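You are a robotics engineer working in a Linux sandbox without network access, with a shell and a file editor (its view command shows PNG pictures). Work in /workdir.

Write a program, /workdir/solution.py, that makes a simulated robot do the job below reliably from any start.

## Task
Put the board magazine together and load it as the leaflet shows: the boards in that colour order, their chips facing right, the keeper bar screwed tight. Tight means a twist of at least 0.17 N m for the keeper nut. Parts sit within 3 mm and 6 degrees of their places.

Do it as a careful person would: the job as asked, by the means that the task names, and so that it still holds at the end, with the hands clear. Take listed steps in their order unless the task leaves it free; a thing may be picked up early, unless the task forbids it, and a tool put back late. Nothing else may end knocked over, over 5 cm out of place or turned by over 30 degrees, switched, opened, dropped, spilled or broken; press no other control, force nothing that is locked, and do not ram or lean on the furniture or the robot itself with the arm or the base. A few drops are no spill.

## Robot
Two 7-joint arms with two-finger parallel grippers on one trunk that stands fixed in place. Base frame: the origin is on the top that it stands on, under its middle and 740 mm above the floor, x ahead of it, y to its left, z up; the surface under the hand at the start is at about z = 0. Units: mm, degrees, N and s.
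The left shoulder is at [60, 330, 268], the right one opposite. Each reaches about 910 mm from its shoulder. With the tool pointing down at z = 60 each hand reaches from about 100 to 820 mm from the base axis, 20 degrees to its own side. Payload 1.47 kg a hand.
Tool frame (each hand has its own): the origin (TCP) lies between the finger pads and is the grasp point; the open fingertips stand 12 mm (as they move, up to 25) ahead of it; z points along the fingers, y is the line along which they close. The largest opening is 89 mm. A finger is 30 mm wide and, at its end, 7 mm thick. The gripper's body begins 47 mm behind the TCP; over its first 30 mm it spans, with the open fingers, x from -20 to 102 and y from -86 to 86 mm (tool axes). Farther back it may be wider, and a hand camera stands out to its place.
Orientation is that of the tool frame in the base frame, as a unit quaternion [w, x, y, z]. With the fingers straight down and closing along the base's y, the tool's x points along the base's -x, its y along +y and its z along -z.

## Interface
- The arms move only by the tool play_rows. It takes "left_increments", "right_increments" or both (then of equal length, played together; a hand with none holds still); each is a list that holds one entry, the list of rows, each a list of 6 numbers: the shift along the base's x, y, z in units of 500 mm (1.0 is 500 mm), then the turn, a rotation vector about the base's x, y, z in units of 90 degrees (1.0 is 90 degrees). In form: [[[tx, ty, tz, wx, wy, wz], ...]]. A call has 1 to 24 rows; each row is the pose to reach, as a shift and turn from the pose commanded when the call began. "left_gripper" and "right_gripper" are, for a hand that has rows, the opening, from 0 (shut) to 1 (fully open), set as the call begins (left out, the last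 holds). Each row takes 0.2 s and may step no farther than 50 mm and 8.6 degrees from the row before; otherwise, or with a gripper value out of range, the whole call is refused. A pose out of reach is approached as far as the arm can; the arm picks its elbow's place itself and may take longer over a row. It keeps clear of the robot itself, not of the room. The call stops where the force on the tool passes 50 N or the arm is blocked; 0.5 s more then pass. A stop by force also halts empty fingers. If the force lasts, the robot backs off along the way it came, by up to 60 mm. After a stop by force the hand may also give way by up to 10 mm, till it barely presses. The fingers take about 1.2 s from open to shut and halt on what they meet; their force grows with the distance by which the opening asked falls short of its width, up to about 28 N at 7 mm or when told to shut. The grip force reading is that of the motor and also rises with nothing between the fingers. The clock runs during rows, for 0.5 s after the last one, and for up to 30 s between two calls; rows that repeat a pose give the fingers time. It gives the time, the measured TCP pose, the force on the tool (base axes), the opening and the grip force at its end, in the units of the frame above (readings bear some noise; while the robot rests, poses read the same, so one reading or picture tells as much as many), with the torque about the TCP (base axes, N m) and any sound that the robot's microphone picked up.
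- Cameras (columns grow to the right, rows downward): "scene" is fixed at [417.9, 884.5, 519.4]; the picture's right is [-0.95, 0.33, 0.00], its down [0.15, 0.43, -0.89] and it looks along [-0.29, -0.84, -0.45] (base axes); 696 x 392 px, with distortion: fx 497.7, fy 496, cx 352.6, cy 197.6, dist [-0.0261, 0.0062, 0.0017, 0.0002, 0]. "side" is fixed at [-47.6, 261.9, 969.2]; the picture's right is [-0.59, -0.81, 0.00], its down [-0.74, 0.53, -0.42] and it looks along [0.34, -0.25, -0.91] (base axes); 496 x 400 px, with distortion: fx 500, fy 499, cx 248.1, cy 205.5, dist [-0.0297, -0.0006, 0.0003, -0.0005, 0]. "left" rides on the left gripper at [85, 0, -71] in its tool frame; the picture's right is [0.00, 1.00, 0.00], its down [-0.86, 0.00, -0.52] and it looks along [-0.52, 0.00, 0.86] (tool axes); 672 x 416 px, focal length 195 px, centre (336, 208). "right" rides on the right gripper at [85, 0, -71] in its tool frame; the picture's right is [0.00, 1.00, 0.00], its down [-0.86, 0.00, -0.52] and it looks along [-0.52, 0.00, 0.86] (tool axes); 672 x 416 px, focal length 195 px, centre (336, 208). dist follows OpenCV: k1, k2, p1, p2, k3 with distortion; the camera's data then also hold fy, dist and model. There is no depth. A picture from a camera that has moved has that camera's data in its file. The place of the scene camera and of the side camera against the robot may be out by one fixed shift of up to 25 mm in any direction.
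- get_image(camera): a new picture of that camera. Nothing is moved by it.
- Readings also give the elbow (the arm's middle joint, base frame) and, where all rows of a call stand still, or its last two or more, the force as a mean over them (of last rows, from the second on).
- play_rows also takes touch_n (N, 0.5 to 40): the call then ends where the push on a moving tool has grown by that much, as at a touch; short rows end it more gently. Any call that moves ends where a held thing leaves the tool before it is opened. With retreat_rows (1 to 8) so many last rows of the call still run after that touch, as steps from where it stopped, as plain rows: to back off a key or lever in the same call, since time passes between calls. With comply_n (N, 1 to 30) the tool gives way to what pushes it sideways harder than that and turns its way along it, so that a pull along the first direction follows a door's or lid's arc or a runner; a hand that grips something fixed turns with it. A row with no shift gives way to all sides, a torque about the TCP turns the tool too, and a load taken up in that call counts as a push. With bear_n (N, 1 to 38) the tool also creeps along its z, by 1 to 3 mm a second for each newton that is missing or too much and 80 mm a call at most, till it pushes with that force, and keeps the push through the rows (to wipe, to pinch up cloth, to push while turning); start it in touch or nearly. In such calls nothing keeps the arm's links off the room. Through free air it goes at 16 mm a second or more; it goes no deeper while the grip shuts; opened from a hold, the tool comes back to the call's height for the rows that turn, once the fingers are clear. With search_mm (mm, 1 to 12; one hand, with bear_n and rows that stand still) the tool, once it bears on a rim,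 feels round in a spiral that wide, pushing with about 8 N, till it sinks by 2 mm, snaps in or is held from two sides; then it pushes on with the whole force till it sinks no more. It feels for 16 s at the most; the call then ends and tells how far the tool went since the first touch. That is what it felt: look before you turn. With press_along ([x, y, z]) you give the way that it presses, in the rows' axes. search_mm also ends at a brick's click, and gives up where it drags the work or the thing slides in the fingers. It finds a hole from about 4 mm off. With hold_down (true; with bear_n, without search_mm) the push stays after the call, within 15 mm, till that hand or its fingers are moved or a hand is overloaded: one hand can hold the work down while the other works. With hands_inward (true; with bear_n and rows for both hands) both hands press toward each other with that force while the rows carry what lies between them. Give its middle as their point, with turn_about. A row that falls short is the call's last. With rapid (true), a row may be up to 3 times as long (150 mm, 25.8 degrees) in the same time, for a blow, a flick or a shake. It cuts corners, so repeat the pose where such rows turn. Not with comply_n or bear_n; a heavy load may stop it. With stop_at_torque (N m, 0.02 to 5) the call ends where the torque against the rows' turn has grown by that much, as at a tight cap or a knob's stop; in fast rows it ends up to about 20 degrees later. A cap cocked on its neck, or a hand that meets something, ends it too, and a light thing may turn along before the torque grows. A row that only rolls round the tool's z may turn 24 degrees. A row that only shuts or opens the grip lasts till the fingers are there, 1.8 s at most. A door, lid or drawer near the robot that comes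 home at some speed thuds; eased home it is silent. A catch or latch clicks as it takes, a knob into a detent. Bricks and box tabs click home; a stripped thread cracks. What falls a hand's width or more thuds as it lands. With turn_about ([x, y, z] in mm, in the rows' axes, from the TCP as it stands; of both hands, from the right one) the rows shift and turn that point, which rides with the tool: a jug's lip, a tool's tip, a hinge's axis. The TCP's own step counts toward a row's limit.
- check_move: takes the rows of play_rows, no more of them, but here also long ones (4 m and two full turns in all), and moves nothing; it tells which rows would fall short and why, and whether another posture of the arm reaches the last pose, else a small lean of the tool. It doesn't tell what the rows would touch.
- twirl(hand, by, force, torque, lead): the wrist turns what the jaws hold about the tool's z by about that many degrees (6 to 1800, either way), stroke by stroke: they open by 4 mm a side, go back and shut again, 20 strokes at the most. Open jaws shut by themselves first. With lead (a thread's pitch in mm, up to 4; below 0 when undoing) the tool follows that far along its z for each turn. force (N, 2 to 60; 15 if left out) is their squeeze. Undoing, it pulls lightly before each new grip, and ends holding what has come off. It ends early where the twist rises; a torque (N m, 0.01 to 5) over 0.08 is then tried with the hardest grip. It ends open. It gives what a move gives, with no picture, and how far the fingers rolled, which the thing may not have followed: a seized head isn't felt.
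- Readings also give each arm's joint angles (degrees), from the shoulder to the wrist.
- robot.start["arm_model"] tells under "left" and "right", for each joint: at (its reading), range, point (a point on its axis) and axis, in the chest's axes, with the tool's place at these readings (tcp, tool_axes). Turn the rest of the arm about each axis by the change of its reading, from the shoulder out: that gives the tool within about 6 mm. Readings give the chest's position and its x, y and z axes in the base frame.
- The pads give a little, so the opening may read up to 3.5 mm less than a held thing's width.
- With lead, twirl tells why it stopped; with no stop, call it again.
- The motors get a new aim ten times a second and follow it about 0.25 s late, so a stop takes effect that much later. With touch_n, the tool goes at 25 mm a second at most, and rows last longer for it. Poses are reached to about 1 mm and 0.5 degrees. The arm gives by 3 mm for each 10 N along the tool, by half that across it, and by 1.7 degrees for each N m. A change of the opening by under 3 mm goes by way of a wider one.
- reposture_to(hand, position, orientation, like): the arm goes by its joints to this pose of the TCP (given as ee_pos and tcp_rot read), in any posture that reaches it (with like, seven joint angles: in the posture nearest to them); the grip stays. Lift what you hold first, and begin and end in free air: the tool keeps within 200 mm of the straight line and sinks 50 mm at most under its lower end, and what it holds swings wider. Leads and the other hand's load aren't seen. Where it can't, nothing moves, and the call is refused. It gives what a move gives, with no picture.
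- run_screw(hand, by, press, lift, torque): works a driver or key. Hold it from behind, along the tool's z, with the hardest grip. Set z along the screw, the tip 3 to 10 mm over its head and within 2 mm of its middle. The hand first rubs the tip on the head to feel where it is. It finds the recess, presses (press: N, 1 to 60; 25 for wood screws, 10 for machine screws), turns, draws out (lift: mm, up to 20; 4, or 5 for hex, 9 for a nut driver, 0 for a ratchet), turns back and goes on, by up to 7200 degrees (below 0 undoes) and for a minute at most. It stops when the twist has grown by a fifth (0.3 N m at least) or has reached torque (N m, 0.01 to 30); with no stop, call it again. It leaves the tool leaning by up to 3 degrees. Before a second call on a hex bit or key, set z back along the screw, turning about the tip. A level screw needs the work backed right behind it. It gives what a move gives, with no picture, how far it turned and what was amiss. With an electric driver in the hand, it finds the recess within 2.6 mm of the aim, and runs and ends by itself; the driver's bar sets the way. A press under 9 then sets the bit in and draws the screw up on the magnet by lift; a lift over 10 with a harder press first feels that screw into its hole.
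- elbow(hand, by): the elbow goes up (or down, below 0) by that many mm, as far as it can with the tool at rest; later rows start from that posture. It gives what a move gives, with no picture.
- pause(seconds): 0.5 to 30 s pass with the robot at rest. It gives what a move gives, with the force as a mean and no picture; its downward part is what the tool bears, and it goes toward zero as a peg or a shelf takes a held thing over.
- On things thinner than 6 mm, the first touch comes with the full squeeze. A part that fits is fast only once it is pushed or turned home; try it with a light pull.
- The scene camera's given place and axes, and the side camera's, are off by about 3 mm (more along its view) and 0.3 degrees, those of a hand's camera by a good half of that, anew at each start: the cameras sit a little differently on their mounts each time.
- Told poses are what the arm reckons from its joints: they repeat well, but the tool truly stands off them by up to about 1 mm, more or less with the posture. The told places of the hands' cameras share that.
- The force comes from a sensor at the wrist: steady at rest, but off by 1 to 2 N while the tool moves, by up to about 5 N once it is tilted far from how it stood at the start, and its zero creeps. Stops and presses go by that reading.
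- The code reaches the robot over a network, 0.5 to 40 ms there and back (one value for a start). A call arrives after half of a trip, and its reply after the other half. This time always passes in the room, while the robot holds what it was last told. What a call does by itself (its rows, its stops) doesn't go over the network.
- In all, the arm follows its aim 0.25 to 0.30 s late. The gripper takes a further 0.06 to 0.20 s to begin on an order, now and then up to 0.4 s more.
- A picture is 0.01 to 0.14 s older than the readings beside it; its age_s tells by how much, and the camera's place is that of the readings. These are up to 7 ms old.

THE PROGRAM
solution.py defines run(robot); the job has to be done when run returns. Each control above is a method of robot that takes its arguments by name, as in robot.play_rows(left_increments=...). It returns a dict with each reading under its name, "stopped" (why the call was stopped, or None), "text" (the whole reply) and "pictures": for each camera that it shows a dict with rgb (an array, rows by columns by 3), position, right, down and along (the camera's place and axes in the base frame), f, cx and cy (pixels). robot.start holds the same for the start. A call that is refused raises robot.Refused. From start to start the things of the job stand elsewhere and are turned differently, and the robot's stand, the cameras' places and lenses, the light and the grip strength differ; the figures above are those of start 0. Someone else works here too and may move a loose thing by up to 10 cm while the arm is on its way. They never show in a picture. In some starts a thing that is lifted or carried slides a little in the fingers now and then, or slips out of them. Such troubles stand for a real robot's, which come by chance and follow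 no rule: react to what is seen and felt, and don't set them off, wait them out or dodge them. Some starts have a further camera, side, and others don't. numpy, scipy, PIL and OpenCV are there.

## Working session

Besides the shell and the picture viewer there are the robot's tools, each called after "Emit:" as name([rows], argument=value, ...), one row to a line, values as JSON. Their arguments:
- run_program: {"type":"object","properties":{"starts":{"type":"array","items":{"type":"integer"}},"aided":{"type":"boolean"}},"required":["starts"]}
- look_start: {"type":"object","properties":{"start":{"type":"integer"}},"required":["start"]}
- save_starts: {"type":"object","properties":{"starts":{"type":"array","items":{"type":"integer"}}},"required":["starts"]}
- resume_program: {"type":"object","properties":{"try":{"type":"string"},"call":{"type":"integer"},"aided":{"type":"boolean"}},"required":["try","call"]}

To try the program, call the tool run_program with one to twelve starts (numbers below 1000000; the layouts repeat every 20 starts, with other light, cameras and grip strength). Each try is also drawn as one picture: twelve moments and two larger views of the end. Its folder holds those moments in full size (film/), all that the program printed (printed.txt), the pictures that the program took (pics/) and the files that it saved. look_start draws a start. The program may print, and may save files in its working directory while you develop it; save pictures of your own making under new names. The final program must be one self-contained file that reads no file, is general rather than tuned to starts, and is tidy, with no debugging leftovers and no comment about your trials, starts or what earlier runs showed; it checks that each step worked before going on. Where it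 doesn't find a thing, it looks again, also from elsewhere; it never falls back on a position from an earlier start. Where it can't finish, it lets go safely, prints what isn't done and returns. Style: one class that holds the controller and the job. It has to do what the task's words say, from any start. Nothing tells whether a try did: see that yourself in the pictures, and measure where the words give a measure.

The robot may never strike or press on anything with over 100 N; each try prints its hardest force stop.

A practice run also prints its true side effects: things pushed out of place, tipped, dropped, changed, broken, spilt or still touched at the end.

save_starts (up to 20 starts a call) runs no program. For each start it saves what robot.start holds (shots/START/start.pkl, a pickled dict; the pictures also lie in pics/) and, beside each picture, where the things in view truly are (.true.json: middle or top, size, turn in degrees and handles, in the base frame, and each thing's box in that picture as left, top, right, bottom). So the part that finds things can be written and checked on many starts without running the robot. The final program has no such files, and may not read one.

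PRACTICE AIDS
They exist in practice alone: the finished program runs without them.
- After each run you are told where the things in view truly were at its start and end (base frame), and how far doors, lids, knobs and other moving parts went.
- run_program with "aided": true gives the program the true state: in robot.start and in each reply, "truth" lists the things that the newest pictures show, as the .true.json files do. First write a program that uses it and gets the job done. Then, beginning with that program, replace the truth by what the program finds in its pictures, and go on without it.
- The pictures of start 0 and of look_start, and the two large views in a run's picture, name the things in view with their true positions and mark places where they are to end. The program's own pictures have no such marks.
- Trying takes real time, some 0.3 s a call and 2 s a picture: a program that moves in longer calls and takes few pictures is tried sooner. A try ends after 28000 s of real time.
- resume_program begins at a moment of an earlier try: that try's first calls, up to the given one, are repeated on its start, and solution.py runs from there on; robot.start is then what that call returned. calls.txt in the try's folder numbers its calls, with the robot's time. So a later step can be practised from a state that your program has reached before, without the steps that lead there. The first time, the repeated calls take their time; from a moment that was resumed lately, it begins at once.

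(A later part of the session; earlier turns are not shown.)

```bash
cd /workdir; wc -l src/*; cat src/d_job.py
```

```text
   187 src/a_geom.py
   363 src/b_model.py
   390 src/c_vision.py
   964 src/d_job.py
  1904 total


# ---------------------------------------------------------------- the controller and the job

class MagazineBuilder:
    """An InterruptedError means that a step went amiss and is to be tried afresh; a RuntimeError ends the job."""

    def __init__(self, robot):
        self.robot, self.reading = robot, robot.start
        self.arms = {hand: arm_model(robot.start, hand) for hand in HANDS}
        self.aim = {hand: self.told(hand) for hand in HANDS}
        self.kit = {hand: np.eye(4) for hand in HANDS}
        self.sightings = {hand: [np.eye(4)] for hand in HANDS}
        self.mount = {hand: np.eye(4) for hand in HANDS}
        self.whites = {hand: [] for hand in HANDS}
        self.leaflet = joined()
        self.parts, self.order = [], []
        self.setbacks, self.knocks, self.caution, self.barred = 0, 0, 0.0, []
        self.random = np.random.default_rng(0)

    # ------------------------------------------------------------ readings and plain moves

    def told(self, hand):
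        """The tool's pose in the base frame."""
        w, x, y, z = self.reading[hand + '_tcp_rot']
        return frame(self.reading[hand + '_ee_pos'], *Rotation.from_quat([x, y, z, w]).as_matrix().T)

    def tool(self, hand):
        """The tool's pose in the kit's frame."""
        return inverse(self.kit[hand]) @ self.told(hand)

    def joints(self, hand):
        return np.array(self.reading[hand + '_joint angles'], float)

    def opening(self, hand):
        return min(max(self.reading[hand + '_opening'], 0), FULL_OPENING)

    def load(self, hand):
        """The part that the hand holds, or None."""
        return next((item for item in self.parts if item.hand == hand), None)

    def setback(self, what):
        """The error for a plan that did not work. After each one, plans are chosen with more variety."""
        self.setbacks += 1
        return InterruptedError(what)

    def variety(self):
        """A cost that is added by chance, so that a plan that failed is not simply repeated."""
        return self.random.uniform(0, 3 * min(self.setbacks, 5))

    def persist(self, step, *arguments):
        """Runs a step, and up to twice more if it goes amiss."""
        for last in (False, False, True):
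            try:
                return step(*arguments)
            except InterruptedError as mishap:
                if last:
                    raise RuntimeError(mishap) from mishap
                print(f'{mishap}; trying again')

    def call(self, control, optional=False, **arguments):
        """Runs a control and takes in its readings. Gives why it stopped, if it did."""
        try:
            self.reading = getattr(self.robot, control)(**arguments)
        except self.robot.Refused as refusal:
            if optional:
                return str(refusal)
            self.aim = {hand: self.told(hand) for hand in HANDS}
            raise self.setback(f'a move was refused: {refusal}') from refusal
        stop = self.reading['stopped'] or ''
        for hand in HANDS:
            lag = step_between(self.aim[hand], self.told(hand))
            self.aim[hand] = stepped(self.aim[hand], lag * (1 if stop or length(lag) > 1.5 else 0.3))
        for item in filter(None, map(self.load, HANDS)):
            item.pose = self.tool(item.hand) @ item.hold
            if self.opening(item.hand) < 0.4 * item.grasp.width:
                hand, item.hand, item.sure = item.hand, None, False
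                self.grip(hand, 12)
                raise InterruptedError(f'the {item.kind.name} slipped out')
        return stop

    def path(self, hand, poses, pace):
        """The straight way through the poses in the base frame, in steps of at most pace mm."""
        return path_through([self.aim[hand], *(self.kit[hand] @ pose for pose in poses)], pace)[1:]

    def rows(self, hand, path):
        rows = [(step_between(self.aim[hand], pose) / (500, 500, 500, 90, 90, 90)).tolist() for pose in path]
        return {hand + '_increments': [rows]}

    def allows(self, hand, *poses):
        """Whether the robot, which keeps clear of itself, finds that the tool can go through the poses.
        The rows of one call cannot pass a half turn, so what lies beyond that is not checked."""
        path = list(takewhile(lambda pose: length(step_between(self.aim[hand], pose)[3:]) < 165,
                              self.path(hand, poses, 45)))
        stride = len(path) // 24 + 1
        try:
            reply = self.robot.check_move(**self.rows(hand, path[(len(path) - 1) % stride::stride]))
        except self.robot.Refused:
            return False
        return 'fall short' not in reply['text']

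    def move(self, hand, *poses, opening=None, pace=45.0, **options):
        """Leads the tool straight through the poses, at most pace mm a row. Gives why it stopped, if it did."""
        path = self.path(hand, poses, pace)
        path += path[-1:]
        if opening is not None:
            options[hand + '_gripper'] = min(opening / FULL_OPENING, 1.0)
        for first in range(0, len(path), 22):
            some = path[first:first + 22]
            rows, self.aim[hand] = self.rows(hand, some), some[-1]
            stop = self.call('play_rows', **rows, **options)
            if stop and 'touch_n' in options:
                return stop
            if length(step_between(some[-1], self.told(hand))) > 5:
                self.caution = min(self.caution + 4, 8)
                self.knocks += 'force' in stop
                raise self.setback(f'the {hand} arm did not get there: {stop or "it fell short"}')
        return ''

    def grip(self, hand, opening):
        self.call('play_rows', **{hand + '_increments': [[[0.0] * 6]],
                                  hand + '_gripper': min(opening / FULL_OPENING, 1.0)})

    def bear(self, hand, force, rows, way=np.zeros(3), **options):
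        """Presses straight down with a steady force for some rows, after going the given way in long ones."""
        count = int(length(way) / 42) + 1
        whole = np.r_[self.kit[hand][:3, :3] @ way / 500, 0, 0, 0]
        options[hand + '_increments'] = [[(whole * min(k / count, 1)).tolist() for k in range(1, count + rows)]]
        self.call('play_rows', bear_n=force, press_along=[0, 0, -1], **options)
        self.aim[hand] = shift(z=-0.3 * max(self.reading[hand + '_contact_force'][2], 0)) @ self.told(hand)

    # ------------------------------------------------------------ what is in the way

    def things(self, *without):
        """All that is known to stand on the table."""
        items = [item for item in self.parts if item.pose is not None and not any(item is other for other in without)]
        return joined(KIT, KIT_FITTINGS, self.leaflet, *(placed(item.pose, item.solids) for item in items))

    def body(self, hand, joints=None):
        """One arm from its foot to the fingers, as it stands now or at some joint angles."""
        arm = self.arms[hand]
        tool = self.told(hand) if joints is None else forward(arm, joints)[0]
        links = arm_solids(arm, self.joints(hand) if joints is None else joints)
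        return placed(inverse(self.kit[hand]), joined(links, placed(tool, hand_solids(self.opening(hand)))))

    def surroundings(self, hand, *without, other=None):
        """What a hand has to keep off: the things, and the rest of the robot, with the other arm as it stands now
        or at some joint angles."""
        return SimpleNamespace(things=self.things(self.load(hand), *without),
                               robot=joined(placed(inverse(self.kit[hand]), STAND), self.body(OTHER[hand], other)))

    def room(self, hand, joints, around, most, opening=None):
        """The gap that the arm keeps at some joint angles, up to the most that matters. The gap of what it carries
        counts by half; that to the robot threefold, as the robot keeps clear of itself anyway."""
        arm, item, kit = self.arms[hand], self.load(hand), inverse(self.kit[hand])
        links, tool = placed(kit, arm_solids(arm, joints)), kit @ forward(arm, joints)[0]
        gripper = placed(tool, hand_solids(opening or self.opening(hand)))
        moving, far = joined(links[2:], gripper), most / 3 + self.caution
        own = min(clearance(moving, around.robot, far), clearance(gripper, links[:3], far))
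        gap = min(clearance(moving, around.things, most), 3 * (own - self.caution))
        if item:
            others = joined(around.things, around.robot, links[:3])
            gap = min(gap, clearance(placed(tool @ item.hold, item.solids), others, 2 * most) / 2)
        return gap

    def reach(self, hand, *poses):
        """The joint angles at the last of the poses, if the arm can go through them with its elbow up.
        A pose to which no way was found counts as out of reach."""
        if any(whose == hand and length(step_between(pose, poses[0])) < 30 for whose, pose in self.barred):
            return None
        arm = self.arms[hand]
        joints = posture(arm, self.kit[hand] @ poses[0])
        if joints is None or abs(joints[6]) > 163:
            return None
        for pose in poses[1:]:
            joints = None if joints is None else follow(arm, self.kit[hand] @ pose, joints, 12)
        return joints

    def free_at(self, hand, pose, around, margin):
        joints = self.reach(hand, pose)
        return joints is not None and self.room(hand, joints, around, margin + 1) >= margin

    # ------------------------------------------------------------ longer ways

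    def route(self, hand, goal, opening):
        """The poses of a way to the goal: up, across with evenly turning joints, and down, as low as can be. Where
        no height will do, ways that first back off or bend are tried, ever more boldly. None if there is no way."""
        arm, kit, start, around = self.arms[hand], self.kit[hand], self.tool(hand), self.surroundings(hand)
        now, final, random = follow(arm, kit @ start, self.joints(hand), limit=0), posture(arm, kit @ goal), self.random
        if now is None or final is None:
            return None
        leaving = min(1, self.room(hand, now, around, 4, opening) - 3)

        def passes(poses, joints, margin):
            """The joint angles at the end of the poses, if the arm keeps the margin all along."""
            for pose in poses if joints is not None else ():
                joints = follow(arm, kit @ pose, joints, 12)
                if joints is None or self.room(hand, joints, around, 13, opening) < margin:
                    return None
            return joints

        def leg(pose, height, boldness):
            back = random.choice((0, 60, 130)) if boldness else 0
            corner = shift(*random.normal(size=2) * 5 * boldness) @ pose @ shift(z=-back)
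            return [pose, corner, shift(z=max(height - corner[2, 3], 0)) @ corner]

        def way_over(height, boldness):
            up, down, bow = leg(start, height, boldness), leg(goal, height, boldness), random.normal(size=7) * 2.5
            end = passes(down[-1:], final, 12)
            begin = None if end is None else passes(path_through(up, 20), now, leaving)
            if begin is None:
                return None
            turning, distance = np.abs(end - begin) + 3 * boldness * np.abs(bow), length((up[-1] - down[-1])[:3, 3])
            postures = [begin + share * (end - begin) + np.sin(np.pi * share) * boldness * bow
                        for share in np.linspace(0, 1, 2 * int(max(turning.max() / 6.5, distance / 36)) + 3)]
            across = [inverse(kit) @ forward(arm, joints)[0] for joints in postures]
            free = passes(path_through(down[::-1], 20), passes(across, begin, 12), 0) is not None
            return [up[1], *across[::2], down[1], goal] if free else None

        for boldness in range(12):
            heights = min(start[2, 3], goal[2, 3]) + np.arange(25 * random.integers(boldness + 1), 400, 25)
            way = next(filter(None, (way_over(height, boldness) for height in heights)), None)
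            if way and self.allows(hand, *way):
                return way
        return None

    def raise_elbow(self, hand, least=18):
        """Undoes the sideways drift that long ways give the elbow, if it is that large and the arm can.
        A very large change of posture is made only high above all things."""
        now, best = self.joints(hand), posture(self.arms[hand], self.told(hand))
        change, around = 0 if best is None else np.abs(best - now).max(), self.surroundings(hand)
        if change > 120 and self.tool(hand)[2, 3] > 450 or least < change <= 120 and all(
                self.room(hand, joints, around, 21) > 20 for joints in np.linspace(now, best, 7)):
            self.call('reposture_to', optional=True, hand=hand, position=list(self.reading[hand + '_ee_pos']),
                      orientation=list(self.reading[hand + '_tcp_rot']), like=best.tolist())

    def travel(self, hand, goal, opening=None, make_room=True, in_one=False):
        """Goes to a pose round all that is in the way. The other hand makes room if it is idle and stands in
        the way there or a little lower. Where there is no way, that hand is parked, and then this one too.
        A wide swing of the shoulder is made in two halves, so that the elbow does not drift far."""
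        other, joints = OTHER[hand], self.reach(hand, goal)
        make_room = make_room and not self.load(other)
        if make_room and joints is not None and (
                self.caution or clearance(swept(self.body(hand, joints)[3:]), self.body(other), 15) < 15):
            self.park(other)
        for parked in (None, other, hand) if make_room else (None,):
            if parked:
                self.park(parked)
            self.raise_elbow(hand)
            way = self.route(hand, goal, max(opening or 0, self.opening(hand)))
            if way and not in_one and joints is not None and abs(joints[0] - self.joints(hand)[0]) > 100:
                self.move(hand, *way[:len(way) // 2], opening=opening)
                return self.travel(hand, goal, opening, make_room, True)
            if way:
                self.move(hand, *way, opening=opening)
                return self.raise_elbow(hand)
        self.barred.append((hand, goal))
        raise self.setback(f'the {hand} hand has no free way')

    def park(self, hand):
        """High up, where the other arm can pass below, and with the shoulder turned out of its way."""
        pose = inverse(self.kit[hand]) @ forward(self.arms[hand], PARKED)[0]
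        if length(step_between(self.tool(hand), pose)) > 10:
            self.travel(hand, pose, make_room=False)
        self.raise_elbow(hand, 3)

    # ------------------------------------------------------------ looking

    def usual_kit(self, hand):
        """Where the kit stands for that arm, by all its pictures so far."""
        x, y, yaw = np.median([(*kit[:2, 3], heading(kit)) for kit in self.sightings[hand]], 0)
< truncated lines 277-688 >
...l), wall.pose, (2, 0.3, 0.3, 0.3, 0.1, 0.1)), wall.pose)
                for wall in self.walls]
        slid = [(pose - before)[1, 3] for (pose, seen), before in fits if seen > 0.5] or [0]
        return spanning(slid[0], slid[-1]) if np.abs(slid).max() > 1.8 else shift()

    def line_up(self, item, goal):
        """Brings the held part just above its seat, by what the cameras show. Gives how the seat has drifted."""
        drift = shift()
        for gap in (10, 6, 6):
            views = self.check_hold(item)
            if gap == 10 and item.kind in (PLATE, BOARD):
                drift = shift(*goal[:3, 3]) @ self.drift_of_walls(views) @ shift(*-goal[:3, 3])
            error = step_between(drift @ goal, item.pose)
            self.move(item.hand, shift(z=item.kind.stroke + gap) @ drift @ goal @ inverse(item.hold), pace=12)
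            if gap < 10 and length(error[:2]) < 1.2 and length(error[3:]) < (4 if item.kind is NUT else 1):
                break
        return drift

    def lower(self, item, goal, drop):
        """Lets the part down into its seat, and tells whether it went in. A thin part that catches is first
        shifted the way the rim pushes it; after that the hand feels for the seat in a spiral."""
        hand, kind, over = item.hand, item.kind, goal @ inverse(item.hold)
        remedies = ['shift'] * 2 * kind.thin + ['feel'] * 2 * kind.search

        def height():
            return item.pose[2, 3] - goal[2, 3]

        for _ in range(8):
            if length((over @ item.hold - goal)[:2, 3]) > 4.5:
                return kind.thin and height() < drop + 1.5
            if not self.move(hand, shift(z=drop or -3) @ over, pace=2, touch_n=5):
                return True
            caught = height()
            if caught > drop + 1.5:
                self.bear(hand, 8, 4)
            if height() < drop + 1.5:
                return True
            if caught - height() > kind.give:
                continue
            if height() < kind.stroke - kind.needed or not remedies:
                break
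            push = (self.kit[hand] @ goal)[:3, 1] @ self.reading[hand + '_contact_force']
            if remedies.pop(0) == 'shift' and (abs(push) > 0.8 or not kind.search):
                over = shift(*np.sign(push) * 0.8 * goal[:3, 1]) @ over
            else:
                self.bear(hand, 10, 2, search_mm=3)
                if caught - height() > kind.give + 0.5:
                    over = shift(z=-height()) @ self.tool(hand)
                    continue
            self.move(hand, shift(z=2.5 + kind.give) @ self.tool(hand), shift(z=height() + 2.5 + kind.give) @ over)
        return height() < kind.stroke - kind.needed

    def put_in(self, item):
        """Carries the held part to its seat, lowers it, draws drifted walls back with it and lets go.
        If it is held badly, gets a new hold."""
        hand, kind = item.hand, item.kind
        if not item.grasp.placing:
            return self.hand_over(item)
        if kind is BAR:
            item.solids = bar_solids()
        seat = self.choose_seat(item, hand, item.grasp, item.hold, self.joints(hand)[6])
        if seat:
            self.travel(hand, shift(z=kind.stroke + 25) @ seat.goal @ inverse(item.hold))
            face = heading(self.tool(hand)) + 90 * (kind is NUT)
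            self.station(OTHER[hand], shift(*seat.goal[:3, 3] + kind.stroke * Z) @ turn(z=face), 110 * (kind is BAR))
            drift = self.line_up(item, seat.goal)
            seat = self.choose_seat(item, hand, item.grasp, item.hold, 0, [seat.goal])
        if seat is None:
            return self.lay_down(item)
        if not self.lower(item, drift @ seat.goal, seat.drop):
            self.move(hand, shift(z=kind.stroke + 15) @ self.tool(hand), pace=10)
            raise self.setback(f'the {kind.name} did not go in')
        if length(untwist(drift)) > 0.1:
            self.move(hand, inverse(drift) @ self.tool(hand), pace=1, touch_n=8)
        self.let_go(hand, item.grasp.width + 6)
        item.pose = seat.goal
        self.inspect(item)

    def inspect(self, item):
        """Measures how the part stands after it was let go."""
        views = self.look_with_both()
        item.pose, seen = fit_pose(views, item.solids, self.things(item), item.pose, (1, 0.7, 5, 1.2, 2, 0.5))
        item.sure = seen > 0.52

    def press_home(self, item):
        """Presses the part down with shut fingers, and so feels whether it is all the way in."""
        top, shut = item.goal @ shift(z=item.kind.half[2] + fingertip(0)), hand_solids(0)
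        ways = [(hand, top @ turn(z=yaw) @ DOWN) for hand in HANDS for yaw in (0, 90, 180, 270)]
        ways = [(hand, tool) for hand, tool in ways if clearance(placed(tool, shut), self.things(item), 2) > 1
                and self.tightness(hand, self.reach(hand, tool), self.surroundings(hand, other=PARKED), 1) < np.inf]
        if ways:
            hand, tool = min(ways, key=lambda way: length(step_between(self.tool(way[0]), way[1])))
            self.travel(hand, shift(z=error_of(item)[0][2] + 25) @ tool, 0)
            self.bear(hand, 10, 24)
            item.sure = abs((self.tool(hand) - tool)[2, 3]) < 3.5
            item.pose = item.goal if item.sure else item.pose
            self.move(hand, tool @ shift(z=-HOVER), pace=15)

    def lay_down(self, item):
        """Lowers the held part onto a free spot of the table beside the kit, and lets it go."""
        hand, side = item.hand, SIDE[item.hand]
        around, self.setbacks = self.surroundings(hand, other=PARKED), self.setbacks + 1
        for y, x, yaw in product((470, 520, 420), (60, 160, -20), (90, 0, 180, 270)):
            lean = 35 * (item.kind.thin and abs(item.hold[1, 1]) > 0.7)
            tool = shift(x, side * y, 400) @ turn(z=yaw) @ turn(x=lean) @ DOWN
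            load = joined(placed(tool @ item.hold, item.solids), placed(tool, hand_solids(self.opening(hand))))
            rest = shift(z=-clearance(load, GROUND[:1], 500))
            if clearance(placed(rest, load), around.things[around.things['paint'] != 'table']) > 30 and all(
                    self.free_at(hand, shift(z=z) @ rest @ tool, around, 12) for z in (30, 90)):
                self.travel(hand, shift(z=30) @ rest @ tool)
                self.move(hand, shift(z=-4) @ rest @ tool, pace=3, touch_n=5)
                item.sure = False
                return self.let_go(hand, min(self.opening(hand) + 30, FULL_OPENING))
        raise RuntimeError(f'there is no room to lay the {item.kind.name} down')

    def install(self, item):
        """Brings a part from wherever it is to its place, starting afresh after each mishap.
        A part that keeps failing to go in is laid down and taken anew."""
        self.setbacks, self.knocks, self.caution, self.barred = 0, 0, 0.0, []
        pressed, misses, tries = False, 0, 0
        for _ in range(32):
            if self.knocks > 2:
                raise RuntimeError(f'something unseen is in the way of the {item.kind.name}')
            try:
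                if item.hand:
                    pressed, misses, tries = False, 0, tries + 1
                    (self.put_in if tries % 6 else self.lay_down)(item)
                elif not item.sure:
                    self.locate(item)
                elif is_home(item):
                    item.pose = shift(*error_of(item)[0] * item.kind.play) @ item.goal
                    return
                elif stands_high(item) and not pressed:
                    pressed = True
                    self.press_home(item)
                else:
                    misses, tries = misses + 1, 0
                    self.pick_up(item, misses - 1)
            except InterruptedError as mishap:
                print(f'{mishap}; trying again')
        raise RuntimeError(f'the {item.kind.name} could not be put in')

    def tighten(self, nut):
        """Sets a nut on its stud, runs it down to the bar and twists it tight."""
        self.install(nut)
        on_stud = shift(*nut.goal[:2, 3], nut.pose[2, 3]) @ turn(z=180) @ DOWN @ shift(z=4.5 - fingertip(24))
        options = [(strain(joints), hand) for hand in HANDS
                   for joints in [self.reach(hand, on_stud @ shift(z=-HOVER), on_stud)] if joints is not None]
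        if not options:
            raise RuntimeError('a stud is out of reach')
        hand = min(options)[1]
        self.park(OTHER[hand])
        self.travel(hand, on_stud @ shift(z=-HOVER), 38)
        self.look(hand)
        self.move(hand, on_stud @ shift(z=-18))
        self.move(hand, on_stud, pace=4, touch_n=6)
        tight = any('rose to the torque' in self.call('twirl', hand=hand, by=1800, force=15, torque=NUT_TWIST, lead=1)
                    for _ in range(5))
        self.let_go(hand, 38)
        nut.pose = shift(*nut.goal[:2, 3], NUT_HOME)
        self.station(OTHER[hand], nut.pose)
        self.inspect(nut)
        if not (tight and nut.sure and nut.pose[2, 3] < NUT_HOME + 2):
            raise InterruptedError('a keeper nut is not tight on the bar')

    # ------------------------------------------------------------ the job

    def take_stock(self):
        """Finds the kit, the leaflet and the parts, and learns how the cameras sit on the hands."""
        self.walls = [part(WALL, wall_solids(), shift(146 + 17.4 * s, 0, 8) @ turn(z=-90 * s) @ turn(x=3) @ shift(z=36),
                           shift(WALL_X * s, 0, 50) @ turn(z=-90 * s)) for s in (-1, 1)]
        self.plates = [part(PLATE, plate_solids(), shift(-36, 225 * s, 30) @ turn(z=90)) for s in SIDES]
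        self.boards = [part(BOARD, board_solids(), shift(x, y * s, 8) @ turn(x=4) @ shift(z=44))
                       for s in SIDES for y in (200, 280) for x in (46, 126)]
        self.bar = part(BAR, bar_solids(), shift(88, 0, 20) @ turn(z=90), shift(z=121) @ turn(z=90))
        self.nuts = [part(NUT, nut_solids(), None) for _ in SIDES]
        self.parts = [*self.walls, *self.plates, *self.boards, self.bar, *self.nuts]
        views = []
        for hand in HANDS:
            own = self.overview(hand)
            if len(own) < 2:
                own += self.overview(hand)
            if len(own) < 2:
                raise RuntimeError('the kit is nowhere to be seen')
            self.mount[hand] = calibrate(own)
            self.sightings[hand] = [view.told @ self.mount[hand] @ inverse(view.pose) for view in own]
            self.kit[hand] = self.usual_kit(hand)
            views += own
        self.read_order(views)
        self.read_racks(views)
        for nut in self.nuts:
            self.identify(nut, views)

    def read_order(self, views):
        """Reads the leaflet in all pictures, and from closer by till two readings agree."""
        readings = list(filter(None, map(read_leaflet, views)))
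        for x, y in ((100, -100), (130, -30), (130, -170), (70, 40), (130, 110), (70, -240)):
            hand = 'right' if moved(self.kit['right'], (x, y, 0))[1] < 60 else 'left'
            pose = shift(x, y, 300) @ turn(y=-12) @ DOWN
            if self.reach(hand, pose) is None:
                continue
            self.travel(hand, pose, FULL_OPENING)
            reading = read_leaflet(self.look(hand))
            if reading:
                self.leaflet = placed(reading[0], LEAFLET)
                if any(reading[1] == other[1] for other in readings):
                    self.order = reading[1]
                    return print('the leaflet shows', ', '.join(self.order))
                readings.append(reading)
        raise RuntimeError('the leaflet could not be read')

    def read_racks(self, views):
        """The colour of each board, by the vote of the pictures in which nothing hides it."""
        for board in self.boards:
            points = moved(board.pose, [(x, 0, z) for x in (-14, -7, 0, 7, 14) for z in (20, 27, 34, 40)])
            known = self.things(board)
            votes = [colour_at(view, points) for view in views if
                     (cast(view.pose[:3, 3], points - view.pose[:3, 3], joined(known, view.robot))[0] > 1).all()]
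            if not set(votes) & set(COLOURS):
                votes = [colour_at(view, points) for view in self.look_around(board.pose[:3, 3], 130)]
            board.colour = max(COLOURS, key=votes.count)
            board.solids = board_solids(board.colour)
        if sorted(board.colour for board in self.boards) != sorted(self.order):
            raise RuntimeError('the boards in the racks do not match the leaflet')

    def across_walls(self, y, z):
        """The place of a plate or a board that spans the walls as they truly stand."""
        return shift(0, y, z) @ spanning(*(wall.pose[1, 3] for wall in self.walls))

    def build_walls(self):
        for wall in self.walls:
            self.install(wall)

    def fit_plates(self):
        for plate, side in zip(self.plates, SIDES):
            plate.goal = self.across_walls(side * PLATE_Y, 64)
            self.install(plate)

    def load_boards(self):
        """The left four and then the right four, each from the middle outward. A board comes from the far
        rack if it can, which leaves the near hand free to watch it."""
        for groove in (3, 2, 1, 0, 4, 5, 6, 7):
            board = min((board for board in self.boards if board.goal is None and board.colour == self.order[groove]),
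                        key=lambda board: (board.pose[1, 3] * GROOVES[groove] > 0, -abs(board.pose[1, 3])))
            board.goal = self.across_walls(GROOVES[groove], 72)
            self.install(board)

    def lay_bar(self):
        self.install(self.bar)

    def screw_nuts(self):
        self.nuts.sort(key=lambda nut: np.inf if nut.pose is None else -nut.pose[1, 3])
        for nut, side in zip(self.nuts, SIDES):
            nut.goal = shift(0, side * STUD_Y, NUT_STARTED)
            self.persist(self.tighten, nut)

    def withdraw(self, hand):
        """Lays down what the hand still holds, and parks it."""
        if self.load(hand):
            self.lay_down(self.load(hand))
        self.park(hand)

    def do_job(self):
        steps = [('taking stock', self.take_stock), ('the walls', self.build_walls),
                 ('the end plates', self.fit_plates), ('the boards', self.load_boards),
                 ('the keeper bar', self.lay_bar), ('the keeper nuts', self.screw_nuts)]
        try:
            while steps:
                self.persist(steps[0][1])
                steps.pop(0)
            print('the magazine is built, loaded and screwed tight')
        except RuntimeError as trouble:
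            print(f'stopped, as {trouble}. Not done:', ', '.join(name for name, _ in steps))
        for hand in sorted(HANDS, key=lambda hand: self.load(hand) is None):
            try:
                self.persist(self.withdraw, hand)
            except RuntimeError as trouble:
                print(f'the {hand} hand is not parked, as {trouble}')


def run(robot):
    MagazineBuilder(robot).do_job()
```

```bash
cd /workdir; sed -n 272,480p src/d_job.py
```

```text
        return shift(x, y) @ turn(z=yaw)

    def register(self, hand, view, kit, spread, least=0.55):
        """Matches a picture to the kit, starting from a guess at the kit's place. Tells whether that worked."""
        def assume(pose):
            self.kit[hand], view.pose = pose, inverse(pose) @ view.told @ self.mount[hand]
            view.robot = joined(placed(inverse(pose), STAND), *map(self.body, HANDS))

        assume(kit)
        correction, seen = fit_pose([view], KIT, self.things()[len(KIT):], np.eye(4), spread, spacing=4.0)
        assume(kit @ correction if seen > least else self.usual_kit(hand))
        return seen > least

    def look(self, hand):
        """A picture from the hand's camera. It also tells that arm, as it now stands, just where the kit is.
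        White is as in the camera's first three pictures, which are taken high up, where nothing tinges the gripper."""
        picture = self.robot.get_image(camera=hand)['pictures'][hand]
        self.whites[hand].append(white_of(picture))
        view = make_view(picture, np.median(self.whites[hand][:3], 0))
        view.matched = self.register(hand, view, self.usual_kit(hand), (1.3, 1.3, 0.7, 0.11, 0.11, 0.13))
        self.sightings[hand] += [self.kit[hand]] * view.matched
        for item in filter(None, map(self.load, HANDS)):
            item.pose = self.tool(item.hand) @ item.hold
        return view

    def seek_kit(self, hand, view):
        """Matches a picture of the whole table to the kit, wherever that stands, and tells whether that worked.
        If the kit has moved, what does not stand on it stays where it is."""
        before, spread = self.usual_kit(hand), (5, 5, 2, 0.25, 0.25, 1.2)
        if self.register(hand, view, before, spread):
            return True
        view.pose = view.told @ self.mount[hand]
        if not self.register(hand, view, find_kit(view), spread, 0.65):
            return False
        self.sightings = {either: [self.kit[hand]] for either in HANDS}
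        self.kit[OTHER[hand]] = self.usual_kit(hand)
        change = inverse(self.usual_kit(hand)) @ before
        self.leaflet = placed(change, self.leaflet)
        for item in self.parts:
            if item.pose is not None and item.pose[2, 3] < 14:
                item.pose = change @ item.pose
        return True

    def overview(self, hand):
        """Three pictures of the table from high up, with the camera turned a different way in each."""
        views, side = [], SIDE[hand]
        for x, y, yaw in ((300, 150, 0), (330, 330, -90), (300, 270, -180)):
            pose = shift(x, side * y, 390) @ turn(z=side * yaw) @ DOWN
            self.travel(hand, inverse(self.kit[hand]) @ pose, FULL_OPENING)
            view = self.look(hand)
            views += [view] * self.seek_kit(hand, view)
        self.park(hand)
        return views

    def look_around(self, target, distance, bearing=0):
        """Up to three pictures of a spot with the TCP about that far off, and the camera on another side in each."""
        views, around = [], {hand: self.surroundings(hand, other=PARKED) for hand in HANDS}
        last = None
        for yaw in bearing + np.array((180, 60, -60)):
            choices = []
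            for hand, (x, y), spin, back in product(HANDS, LEANS, (0, 30), (0, 50, 110, 190)):
                pose = shift(*target) @ turn(25 * x, 25 * y) @ turn(z=yaw + spin) @ DOWN @ shift(z=-distance - back)
                eye = (pose @ CAMERA)[:3, 3]
                hidden = (1 - cast(eye, (target - eye)[None], around[hand].things)[0][0]) * length(target - eye) > 35
                choices.append((abs(x + y) + back / 40 + 4 * hidden + (hand != last) + self.variety(), hand, pose))
            best = SimpleNamespace(cost=np.inf)
            for cost, hand, pose in sorted(choices, key=lambda choice: choice[0]):
                joints = self.reach(hand, pose) if cost < best.cost else None
                if joints is not None and cost + 2 * strain(joints) < best.cost and self.room(
                        hand, joints, around[hand], 31, FULL_OPENING) > 30:
                    best = SimpleNamespace(cost=cost + 2 * strain(joints), hand=hand, pose=pose)
            if best.cost < np.inf:
                last = best.hand
                self.travel(last, best.pose, FULL_OPENING)
                views.append(self.look(last))
        return views

    def station(self, hand, target, above=0):
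        """Puts the idle hand where its camera sees a pose from the side or from above that, as nearly face on as
        it can, with the hand clear above its own camera and out of the working hand's way."""
        around = self.surroundings(hand)
        working = self.body(OTHER[hand])[4:]
        backed_off = placed(shift(*-HOVER * self.tool(OTHER[hand])[:3, 2] - 30 * Z), working)
        around.robot = joined(around.robot, swept(working), backed_off)
        bearings = sorted((turn(z=SIDE[hand] * angle)[:3, 0] for angle in (80, 65, 50, 35, 100, 115, 130, 145)),
                          key=lambda bearing: -abs(bearing @ target[:3, 1]) - 0.3 * bearing[0])
        for bearing, distance, rise in product(bearings, (240, 290), (50, 100)):
            eye = target[:3, 3] + distance * bearing
            eye[2] = max(eye[2], 125) + rise + above
            along = unit(target[:3, 3] - eye)
            right = unit(np.cross(Z, along))
            pose = frame(eye, right, np.cross(along, right), along) @ inverse(CAMERA)
            if self.free_at(hand, pose, around, 22):
                near = length(step_between(self.tool(hand), pose)) < 50
                if not near or self.room(hand, self.joints(hand), around, 16) < 15:
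                    self.travel(hand, pose, 70, False)
                return
        self.park(hand)

    def look_with_both(self):
        return [self.look(hand) for hand in HANDS]

    def identify(self, item, views):
        """Seeks the part all over the pictures, in its places and where it was; tells whether it was found."""
        known, kind, before, item.pose = self.things(item), item.kind, item.pose, None
        for view in views:
            compare(view, known, kind)
        sought = bar_solids(90) if kind is BAR else item.solids
        bulk = solid(*kind.half, sought['paint'][0], kind is NUT)[0]
        rough = search_poses(views, bulk) + [before] * (before is not None)
        guesses = [guess for pose in rough for guess in flips_of(kind, pose)]
        places = [place for place in (item.store, item.goal) if place is not None]
        guesses += [shift(z=rise) @ place for place in places for rise in (0, 0.7 * kind.stroke)]
        found = []
        for pose, seen, support in ranked_fits(views, sought, known, guesses, (2.5, 2.5, 2.5, 4, 4, 4)):
            in_place = any(is_near(pose, place) for place in places)
            if seen > 0.4 and support > 60 and (in_place or can_rest(kind, pose, sought, known)):
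                found.append((support * (1 + seen) * (1 + 0.3 * (in_place and kind.thin)), pose))
        if not found:
            return False
        score, pose = max(found, key=lambda fit: fit[0])
        pivot = shift(*pose[:3, 3])
        if kind is BAR:
            pose = settled_bar(views, known, rests_of_bar(pose, known) + places)
            item.solids = bar_solids(lean_of(pose))
        if item.store is not None and is_near(pose, item.store):
            pose = item.store
        elif kind is NUT:
            rest, seen, support = ranked_fits(views, item.solids, known, rests_of_nut(pose[:3, 3], known),
                                              (2, 2, 0.3, 0.5, 0.5, 15), pivot)[0]
            pose = rest if support * (1 + seen) > 0.9 * score else pose
        elif kind.thin and not any(is_near(pose, place) for place in places):
            pose = best_by_edges(views, item.solids, known, flips_of(kind, pose), (1.5, 1.5, 1.5, 2, 2, 2), pivot)[0]
        item.pose = pose
        return True

    def locate(self, item):
        """Looks where the part was last seen, from afar if it was in the air then, and closely at what is found.
        Where it is not there, looks over the whole table, and then closely from other sides."""
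        wide_looks = 0
        for _ in range(8):
            if item.pose is None:
                wide_looks += 1
                if wide_looks > 2:
                    break
                self.identify(item, [view for hand in HANDS for view in self.overview(hand)])
                continue
            close, spot = clearance(placed(item.pose, item.solids), self.things(item)) < 5, item.pose[:3, 3]
            target, distance = (spot, 50 + 0.8 * item.kind.half[0]) if close else (spot * (1, 1, 0), 230)
            if self.identify(item, self.look_around(target, distance, 40 * wide_looks)) and (
                    item.pose is item.store or close and length(item.pose[:3, 3] - spot) < 50):
                item.sure, item.store = True, item.store if item.pose is item.store else None
                return
        raise RuntimeError(f'the {item.kind.name} is nowhere to be seen')

    # ------------------------------------------------------------ choosing a grasp

    def tightness(self, hand, joints, around, opening):
        """A cost for a posture: how near the arm comes to the robot and, but for its fingers, to the things."""
        if joints is None:
            return np.inf
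        body = self.body(hand, joints)
        robot = self.room(hand, joints, SimpleNamespace(things=joined(), robot=around.robot), 90, opening) / 3
        things = clearance(joined(body[3:6], body[-6:]), around.things, 30)
        return np.inf if robot < 4 or things < 1 else (30 - robot) ** 2 / 100 + (30 - things) ** 2 / 200

    def choose_seat(self, item, hand, grasp, hold, wrist, goals=None):
        """Which way round to put the part in, and how far above its seat the fingers must stop; or None."""
        around, gripper, seats = self.surroundings(hand, item, other=PARKED), hand_solids(grasp.width + 6), []
        kind = item.kind
        for goal in goals or [item.goal @ turn(z=yaw) for yaw in kind.turns]:
            tool = goal @ inverse(hold)
            if lean_of(tool @ DOWN) > 70:
                continue
            gaps = [clearance(placed(shift(z=z) @ tool, gripper), around.things, 2) for z in range(kind.drop + 25)]
            drop = max((z + 1 for z, gap in enumerate(gaps) if gap < 0.7), default=0)
            joints = self.reach(hand, shift(z=kind.stroke + 25) @ tool, shift(z=drop) @ tool)
            tight = self.tightness(hand, joints, around, grasp.width + 6)
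            if drop <= kind.drop and tight < np.inf:
                cost = drop / 6 + abs(joints[6] - wrist) / 150 + strain(joints) + tight + self.variety()
                seats.append(SimpleNamespace(goal=goal, drop=drop, cost=cost))
        return min(seats, key=lambda seat: seat.cost, default=None)

    def choose_opening(self, item, grasp, tool):
        """How wide the fingers should be on their way to a grasp, with a cost for how tight that is; or None."""
        obstacles, openings = self.things(item), []
        if clearance(placed(tool, hand_solids(grasp.width)), obstacles, 1) < -0.6:
            return None
        for slack in {min(slack, item.kind.slack) for slack in (18, 10, 4.5)}:
            opening = min(grasp.width + slack, FULL_OPENING)
            gap = min(clearance(placed(tool @ shift(z=-back), hand_solids(opening)), obstacles, 4)
                      for back in (2.5, 15, 35, 60))
            if gap > -1.5:
                openings.append((8 / slack + (4 - gap) ** 2 / 2.5, opening))
        return min(openings, default=None)

    def choose_grasp(self, item, pose, hands, other=PARKED):
        """The best hand, grasp and opening for the part at a pose, or None. The other arm's joint angles are given.
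        A grasp with which the part cannot be put in comes last, and never where the other hand holds the part."""
        around = {hand: self.surroundings(hand, item, other=other) for hand in hands}
        best, steepest = SimpleNamespace(cost=np.inf), 100 if item.hand else 70
        ways = [(grasp.cost + lean_of(pose @ grasp.pose @ DOWN) / 20 + 40 * (not grasp.placing) + self.variety(), grasp)
                for grasp in item.kind.grasps if lean_of(pose @ grasp.pose @ DOWN) < steepest]
        for cost, grasp in sorted(ways, key=lambda way: way[0]):
            tool = pose @ grasp.pose
            choice = self.choose_opening(item, grasp, tool) if cost < best.cost else None
            for hand in hands if choice and cost + choice[0] < best.cost else ():
                stops = [tool @ shift(z=-HOVER), tool] + [shift(z=50) @ tool] * (not item.hand)
                postures = [self.reach(hand, *stops[:count + 1]) for count in range(len(stops))]
```

```bash
cd /workdir; sed -n 480,692p src/d_job.py
```

```text
                postures = [self.reach(hand, *stops[:count + 1]) for count in range(len(stops))]
                tight = max(self.tightness(hand, joints, around[hand], choice[1]) for joints in postures)
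                joints = postures[1]
                if tight == np.inf:
                    continue
                total = (cost + choice[0] + tight + strain(joints) + abs(joints[6] - self.joints(hand)[6]) / 400
                         + 2 * (SIDE[hand] * pose[1, 3] < -100))
                if total < best.cost and grasp.placing:
                    seat = self.choose_seat(item, hand, grasp, inverse(grasp.pose), joints[6])
                    total += seat.cost if seat else np.inf if item.hand else 40
                elif total < best.cost:
                    total += np.inf if item.hand else crowding(item.kind, grasp)
                if total < best.cost:
                    best = SimpleNamespace(cost=total, hand=hand, grasp=grasp, opening=choice[1])
        return best if best.cost < np.inf else None

    # ------------------------------------------------------------ picking up

    def confirm(self, item, view):
        """Refines the part's pose by a picture from just above it, and which way a board faces."""
        known, guesses, pivot = self.things(item), [item.pose], foot_of(item)
        if pivot is None:
            pivot, spread = shift(*item.pose[:3, 3]), (2, 2, 1.5 if item.hand else 0.2, 0.4, 0.4, 1.5)
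        else:
            spread = (1, 0.2, 0.3, 4, 0.3, 0.3)
            if item.kind is BOARD:
                guesses.append(item.pose @ turn(z=180))
        compare(view, known, item.kind)
        pose, seen, support = ranked_fits([view], item.solids, known, guesses, spread, pivot)[0]
        if seen < 0.35 or support <= 0 and not item.hand:
            item.sure = item.hand is not None
            raise InterruptedError(f'the {item.kind.name} is not where it was')
        turned = length(step_between(item.pose, pose)[3:]) > 90
        item.pose = pose
        if item.hand:
            item.hold = inverse(self.tool(item.hand)) @ pose
        if turned:
            raise InterruptedError(f'the {item.kind.name} faces the other way')

    def take(self, item, plan):
        """Closes a hand on the part, be it on the table or in the other hand."""
        hand, grasp, giver = plan.hand, plan.grasp, item.hand
        self.travel(hand, steadied(item) @ grasp.pose @ shift(z=-HOVER), max(plan.opening, grasp.width + 14))
        self.confirm(item, self.look(hand))
        pose = steadied(item)
        tool, top = pose @ grasp.pose, (0, 0, item.kind.half[2])
        if foot_of(item) is not None and grasp.placing:
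            astride = tool @ shift(z=moved(inverse(grasp.pose), top)[2] + 7 - fingertip(plan.opening))
            askew = shift(*(moved(item.pose, top) - moved(pose, top)))
            self.move(hand, askew @ astride @ shift(z=-15))
            self.move(hand, askew @ astride, pace=4, touch_n=6)
            self.move(hand, astride, astride, astride, opening=plan.opening)
        else:
            self.move(hand, tool @ shift(z=-35), tool @ shift(z=-18), opening=plan.opening, pace=10)
        self.move(hand, tool, pace=3, touch_n=6)
        short = moved(inverse(self.tool(hand)), tool[:3, 3])[2]
        if short < 5:
            self.grip(hand, 0)
        if short >= 5 or not -4 < self.opening(hand) - grasp.width < 3:
            self.let_go(hand, plan.opening)
            item.sure = giver is not None
            raise self.setback(f'the fingers did not get hold of the {item.kind.name}')
        off = untwist(inverse(self.tool(hand)) @ tool) * (1, 0, 1, 0, 1, 0)
        item.hand, item.grasp, item.hold = hand, grasp, twist(off) @ inverse(grasp.pose)
        if giver:
            self.let_go(giver, self.opening(giver) + 16, 90)
        else:
            self.move(hand, shift(z=25) @ self.tool(hand), pace=10)

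    def let_go(self, hand, opening, back=HOVER):
        item = self.load(hand)
        if item:
            item.hand = None
        self.grip(hand, opening)
        self.move(hand, self.tool(hand) @ shift(z=-back), pace=15)

    def touches(self, item, around):
        """The hands and poses in which shut fingers can stand on a lying part, with costs; the cheapest first."""
        known, shut, found = self.things(item), hand_solids(0), []
        leans = [(0, 0), *product((20, 40), range(0, 360, 45))]
        for spot, yaw, (lean, toward) in product((0, 0.4, -0.4), range(0, 360, 45), leans):
            above = shift(*moved(item.pose, spot * item.kind.half[0] * X) + 60 * Z) @ turn(z=toward) @ turn(x=lean)
            tool = lowered(above @ turn(z=yaw) @ DOWN @ shift(z=-fingertip(0)), shut, placed(item.pose, item.solids))
            gap = clearance(placed(tool, shut), known, 8)
            if gap > 1:
                found.append((5 * abs(spot) + lean / 10 + (8 - gap) / 2 + self.variety(), tool))
        options = ((cost, hand, tool) for cost, tool in sorted(found, key=lambda touch: touch[0]) for hand in HANDS
                   if self.tightness(hand, self.reach(hand, shift(z=40) @ tool, tool), around[hand], 1) < 8)
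        return list(islice(options, 40))

    def choose_drag(self, item):
        """A hand, the pose of its shut fingers on a lying part, and a way to drag it: to where it can be taken,
        or else as far as can be from where it has lain so far. None if it cannot be dragged."""
        around = {hand: self.surroundings(hand, item, other=PARKED) for hand in HANDS}
        known, touches, best = self.things(item), self.touches(item, around), SimpleNamespace(cost=np.inf)
        everything = joined(known, *(around[hand].robot for hand in HANDS))
        item.haunts.append(item.pose[:3, 3])

        def can_drag(hand, tool, way):
            stops = [shift(*share * way) @ tool for share in (0.4, 0.8, 1.15)]
            return all(clearance(placed(stop, hand_solids(0)), known, 2) > 1 for stop in stops) and self.tightness(
                hand, self.reach(hand, shift(z=40) @ tool, stops[-1]), around[hand], 1) < 8

        for way, pose in sorted(slides(item, everything), key=lambda slide: length(slide[0]) / 30 + self.variety()):
            touch = next((touch for touch in touches if can_drag(*touch[1:], way)), None)
            if touch is None:
                continue
            plan, novelty = self.choose_grasp(item, pose, HANDS), length(item.haunts - pose[:3, 3], axis=1).min()
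            cost = (plan.cost if plan else 500 - 3 * novelty) + touch[0] + length(way) / 30 + 2 * self.variety()
            if cost < best.cost:
                best = SimpleNamespace(cost=cost, hand=touch[1], tool=touch[2], way=way, pose=pose)
            if best.cost < 12 + 2 * self.variety():
                break
        return best if best.cost < np.inf else None

    def drag(self, item, plan):
        """Drags the part briskly, so that it rides over the slots, and a little farther than it is to go."""
        hand, self.setbacks = plan.hand, self.setbacks + 1
        self.travel(hand, shift(z=40) @ plan.tool, 0)
        self.look(hand)
        self.move(hand, shift(z=-6) @ plan.tool, pace=3, touch_n=5)
        item.pose, item.sure = plan.pose, False
        self.bear(hand, 5, 4)
        self.bear(hand, 5, 4, 1.15 * plan.way)
        self.move(hand, shift(z=HOVER) @ self.tool(hand), pace=15)

    def pick_up(self, item, misses):
        """Takes the part. One that has strayed to where that cannot be done, or keeps failing, is dragged away."""
        plan = self.choose_grasp(item, steadied(item), HANDS)
        stuck = plan is None or misses % 4 == 3 and item.store is None and foot_of(item) is None
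        way_out = self.choose_drag(item) if stuck else None
        if way_out:
            self.drag(item, way_out)
        elif plan:
            self.take(item, plan)
        elif self.caution or self.barred:
            self.caution, self.barred = 0.0, []
        else:
            raise RuntimeError(f'the {item.kind.name} lies where no hand can take it')

    def choose_meeting(self, item):
        """A pose in which the hand holds the part between the arms such that the other can see and take it."""
        giver, taker, side = item.hand, OTHER[item.hand], SIDE[item.hand]
        around, spots = self.surroundings(giver, other=PARKED), []
        for yaw, lean, roll in product((0, 30, 60), (90, 60, 30), range(0, 360, 30)):
            held = turn(z=side * yaw) @ turn(x=-side * lean) @ DOWN @ turn(z=roll) @ item.hold
            awkward = 4 * (1 + held[:3, 2] @ unit(np.array((0.2, 0.4 * side, -0.9))))
            for x, y, z in product((300, 380), (60, -20, 140), (260, 330)) if awkward < 2.7 else ():
                pose = inverse(self.kit[giver]) @ frame((x, -side * y, z), *held[:3, :3].T)
                tool = pose @ inverse(item.hold)
                joints = self.reach(giver, tool, tool @ shift(z=-90))
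                if joints is not None and self.room(giver, joints, around, 31) > 30:
                    hidden = 2 * abs(pose[2, 1]) * item.kind.thin
                    spots.append((strain(joints) + abs(joints[4]) / 60 + awkward + hidden + self.variety(), pose, tool))
        for _, pose, tool in sorted(spots, key=lambda spot: spot[0])[:40]:
            joints = self.reach(giver, tool)
            if self.free_at(giver, tool, around, 30) and self.choose_grasp(item, pose, [taker], joints):
                return tool
        return None

    def hand_over(self, item):
        """Holds the part between the arms, looks which way round it is, and takes it with the other hand."""
        giver, taker = item.hand, OTHER[item.hand]
        meeting = self.choose_meeting(item)
        if meeting is None:
            return self.lay_down(item)
        self.travel(giver, meeting)
        self.station(taker, item.pose)
        views = self.look_with_both()
        item.pose = best_by_edges(views, item.solids, self.things(item), flips_of(item.kind, item.pose),
                                  (3, 1, 3, 2, 4, 2), self.tool(giver))[0]
        item.hold = inverse(self.tool(giver)) @ item.pose
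        plan = self.choose_grasp(item, item.pose, [taker], self.joints(giver))
        if plan is None:
            raise self.setback(f'the {item.kind.name} has to be held another way')
        self.take(item, plan)

    # ------------------------------------------------------------ putting in

    def check_hold(self, item):
        """Sees with both cameras how the part sits in the fingers. The pads leave it free only to slide and turn
        between them. A nut may have turned far, and it or a part that had gone astray may be the other way round.
        Only the ends of the bar show how far it has slid along."""
        views, tool, known = self.look_with_both(), self.tool(item.hand), self.things(item)
        tilt, pads = 0.12 if item.kind.thin else 1, tool @ shift(z=15)
        starts = [(1.5, 0), (6, 0), *((6, angle) for angle in (-60, -40, -20, 20, 40, 60, 180) if item.kind is NUT)]
        near, *others = (fit_pose(views, item.solids, known, stepped(item.pose, np.r_[0, 0, 0, angle * tool[:3, 1]]),
                                  (free, 0.7, free, tilt, free, tilt), pads) for free, angle in starts)
        far = max(others, key=lambda fit: fit[1])
        pose, seen = far if far[1] > near[1] + 0.08 else near
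        if item.kind is BAR or item.kind.thin and item.store is None:
            alike = flips_of(item.kind, pose) if item.kind.thin else [pose @ shift(x=x) for x in range(-15, 16, 5)]
            pose, seen = best_by_edges(views, item.solids, known, alike, (1.5, 0.7, 1.5, tilt, 1.5, tilt), pads)
        if seen < 0.35:
            raise self.setback(f'the {item.kind.name} cannot be made out in the fingers')
        turned = length(step_between(item.pose, pose)[3:])
        item.pose, item.hold = pose, inverse(tool) @ pose
        if turned > 12:
            raise InterruptedError(f'the {item.kind.name} has turned in the fingers')
        return views

    def drift_of_walls(self, views):
        """How the places between the walls have moved, if these have slid along their slots by much."""
        fits = [(fit_pose(views, wall.solids, self.things(wall), wall.pose, (2, 0.3, 0.3, 0.3, 0.1, 0.1)), wall.pose)
                for wall in self.walls]
        slid = [(pose - before)[1, 3] for (pose, seen), before in fits if seen > 0.5] or [0]
        return spanning(slid[0], slid[-1]) if np.abs(slid).max() > 1.8 else shift()

    def line_up(self, item, goal):
        """Brings the held part just above its seat, by what the cameras show. Gives how the seat has drifted."""
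        drift = shift()
        for gap in (10, 6, 6):
            views = self.check_hold(item)
```

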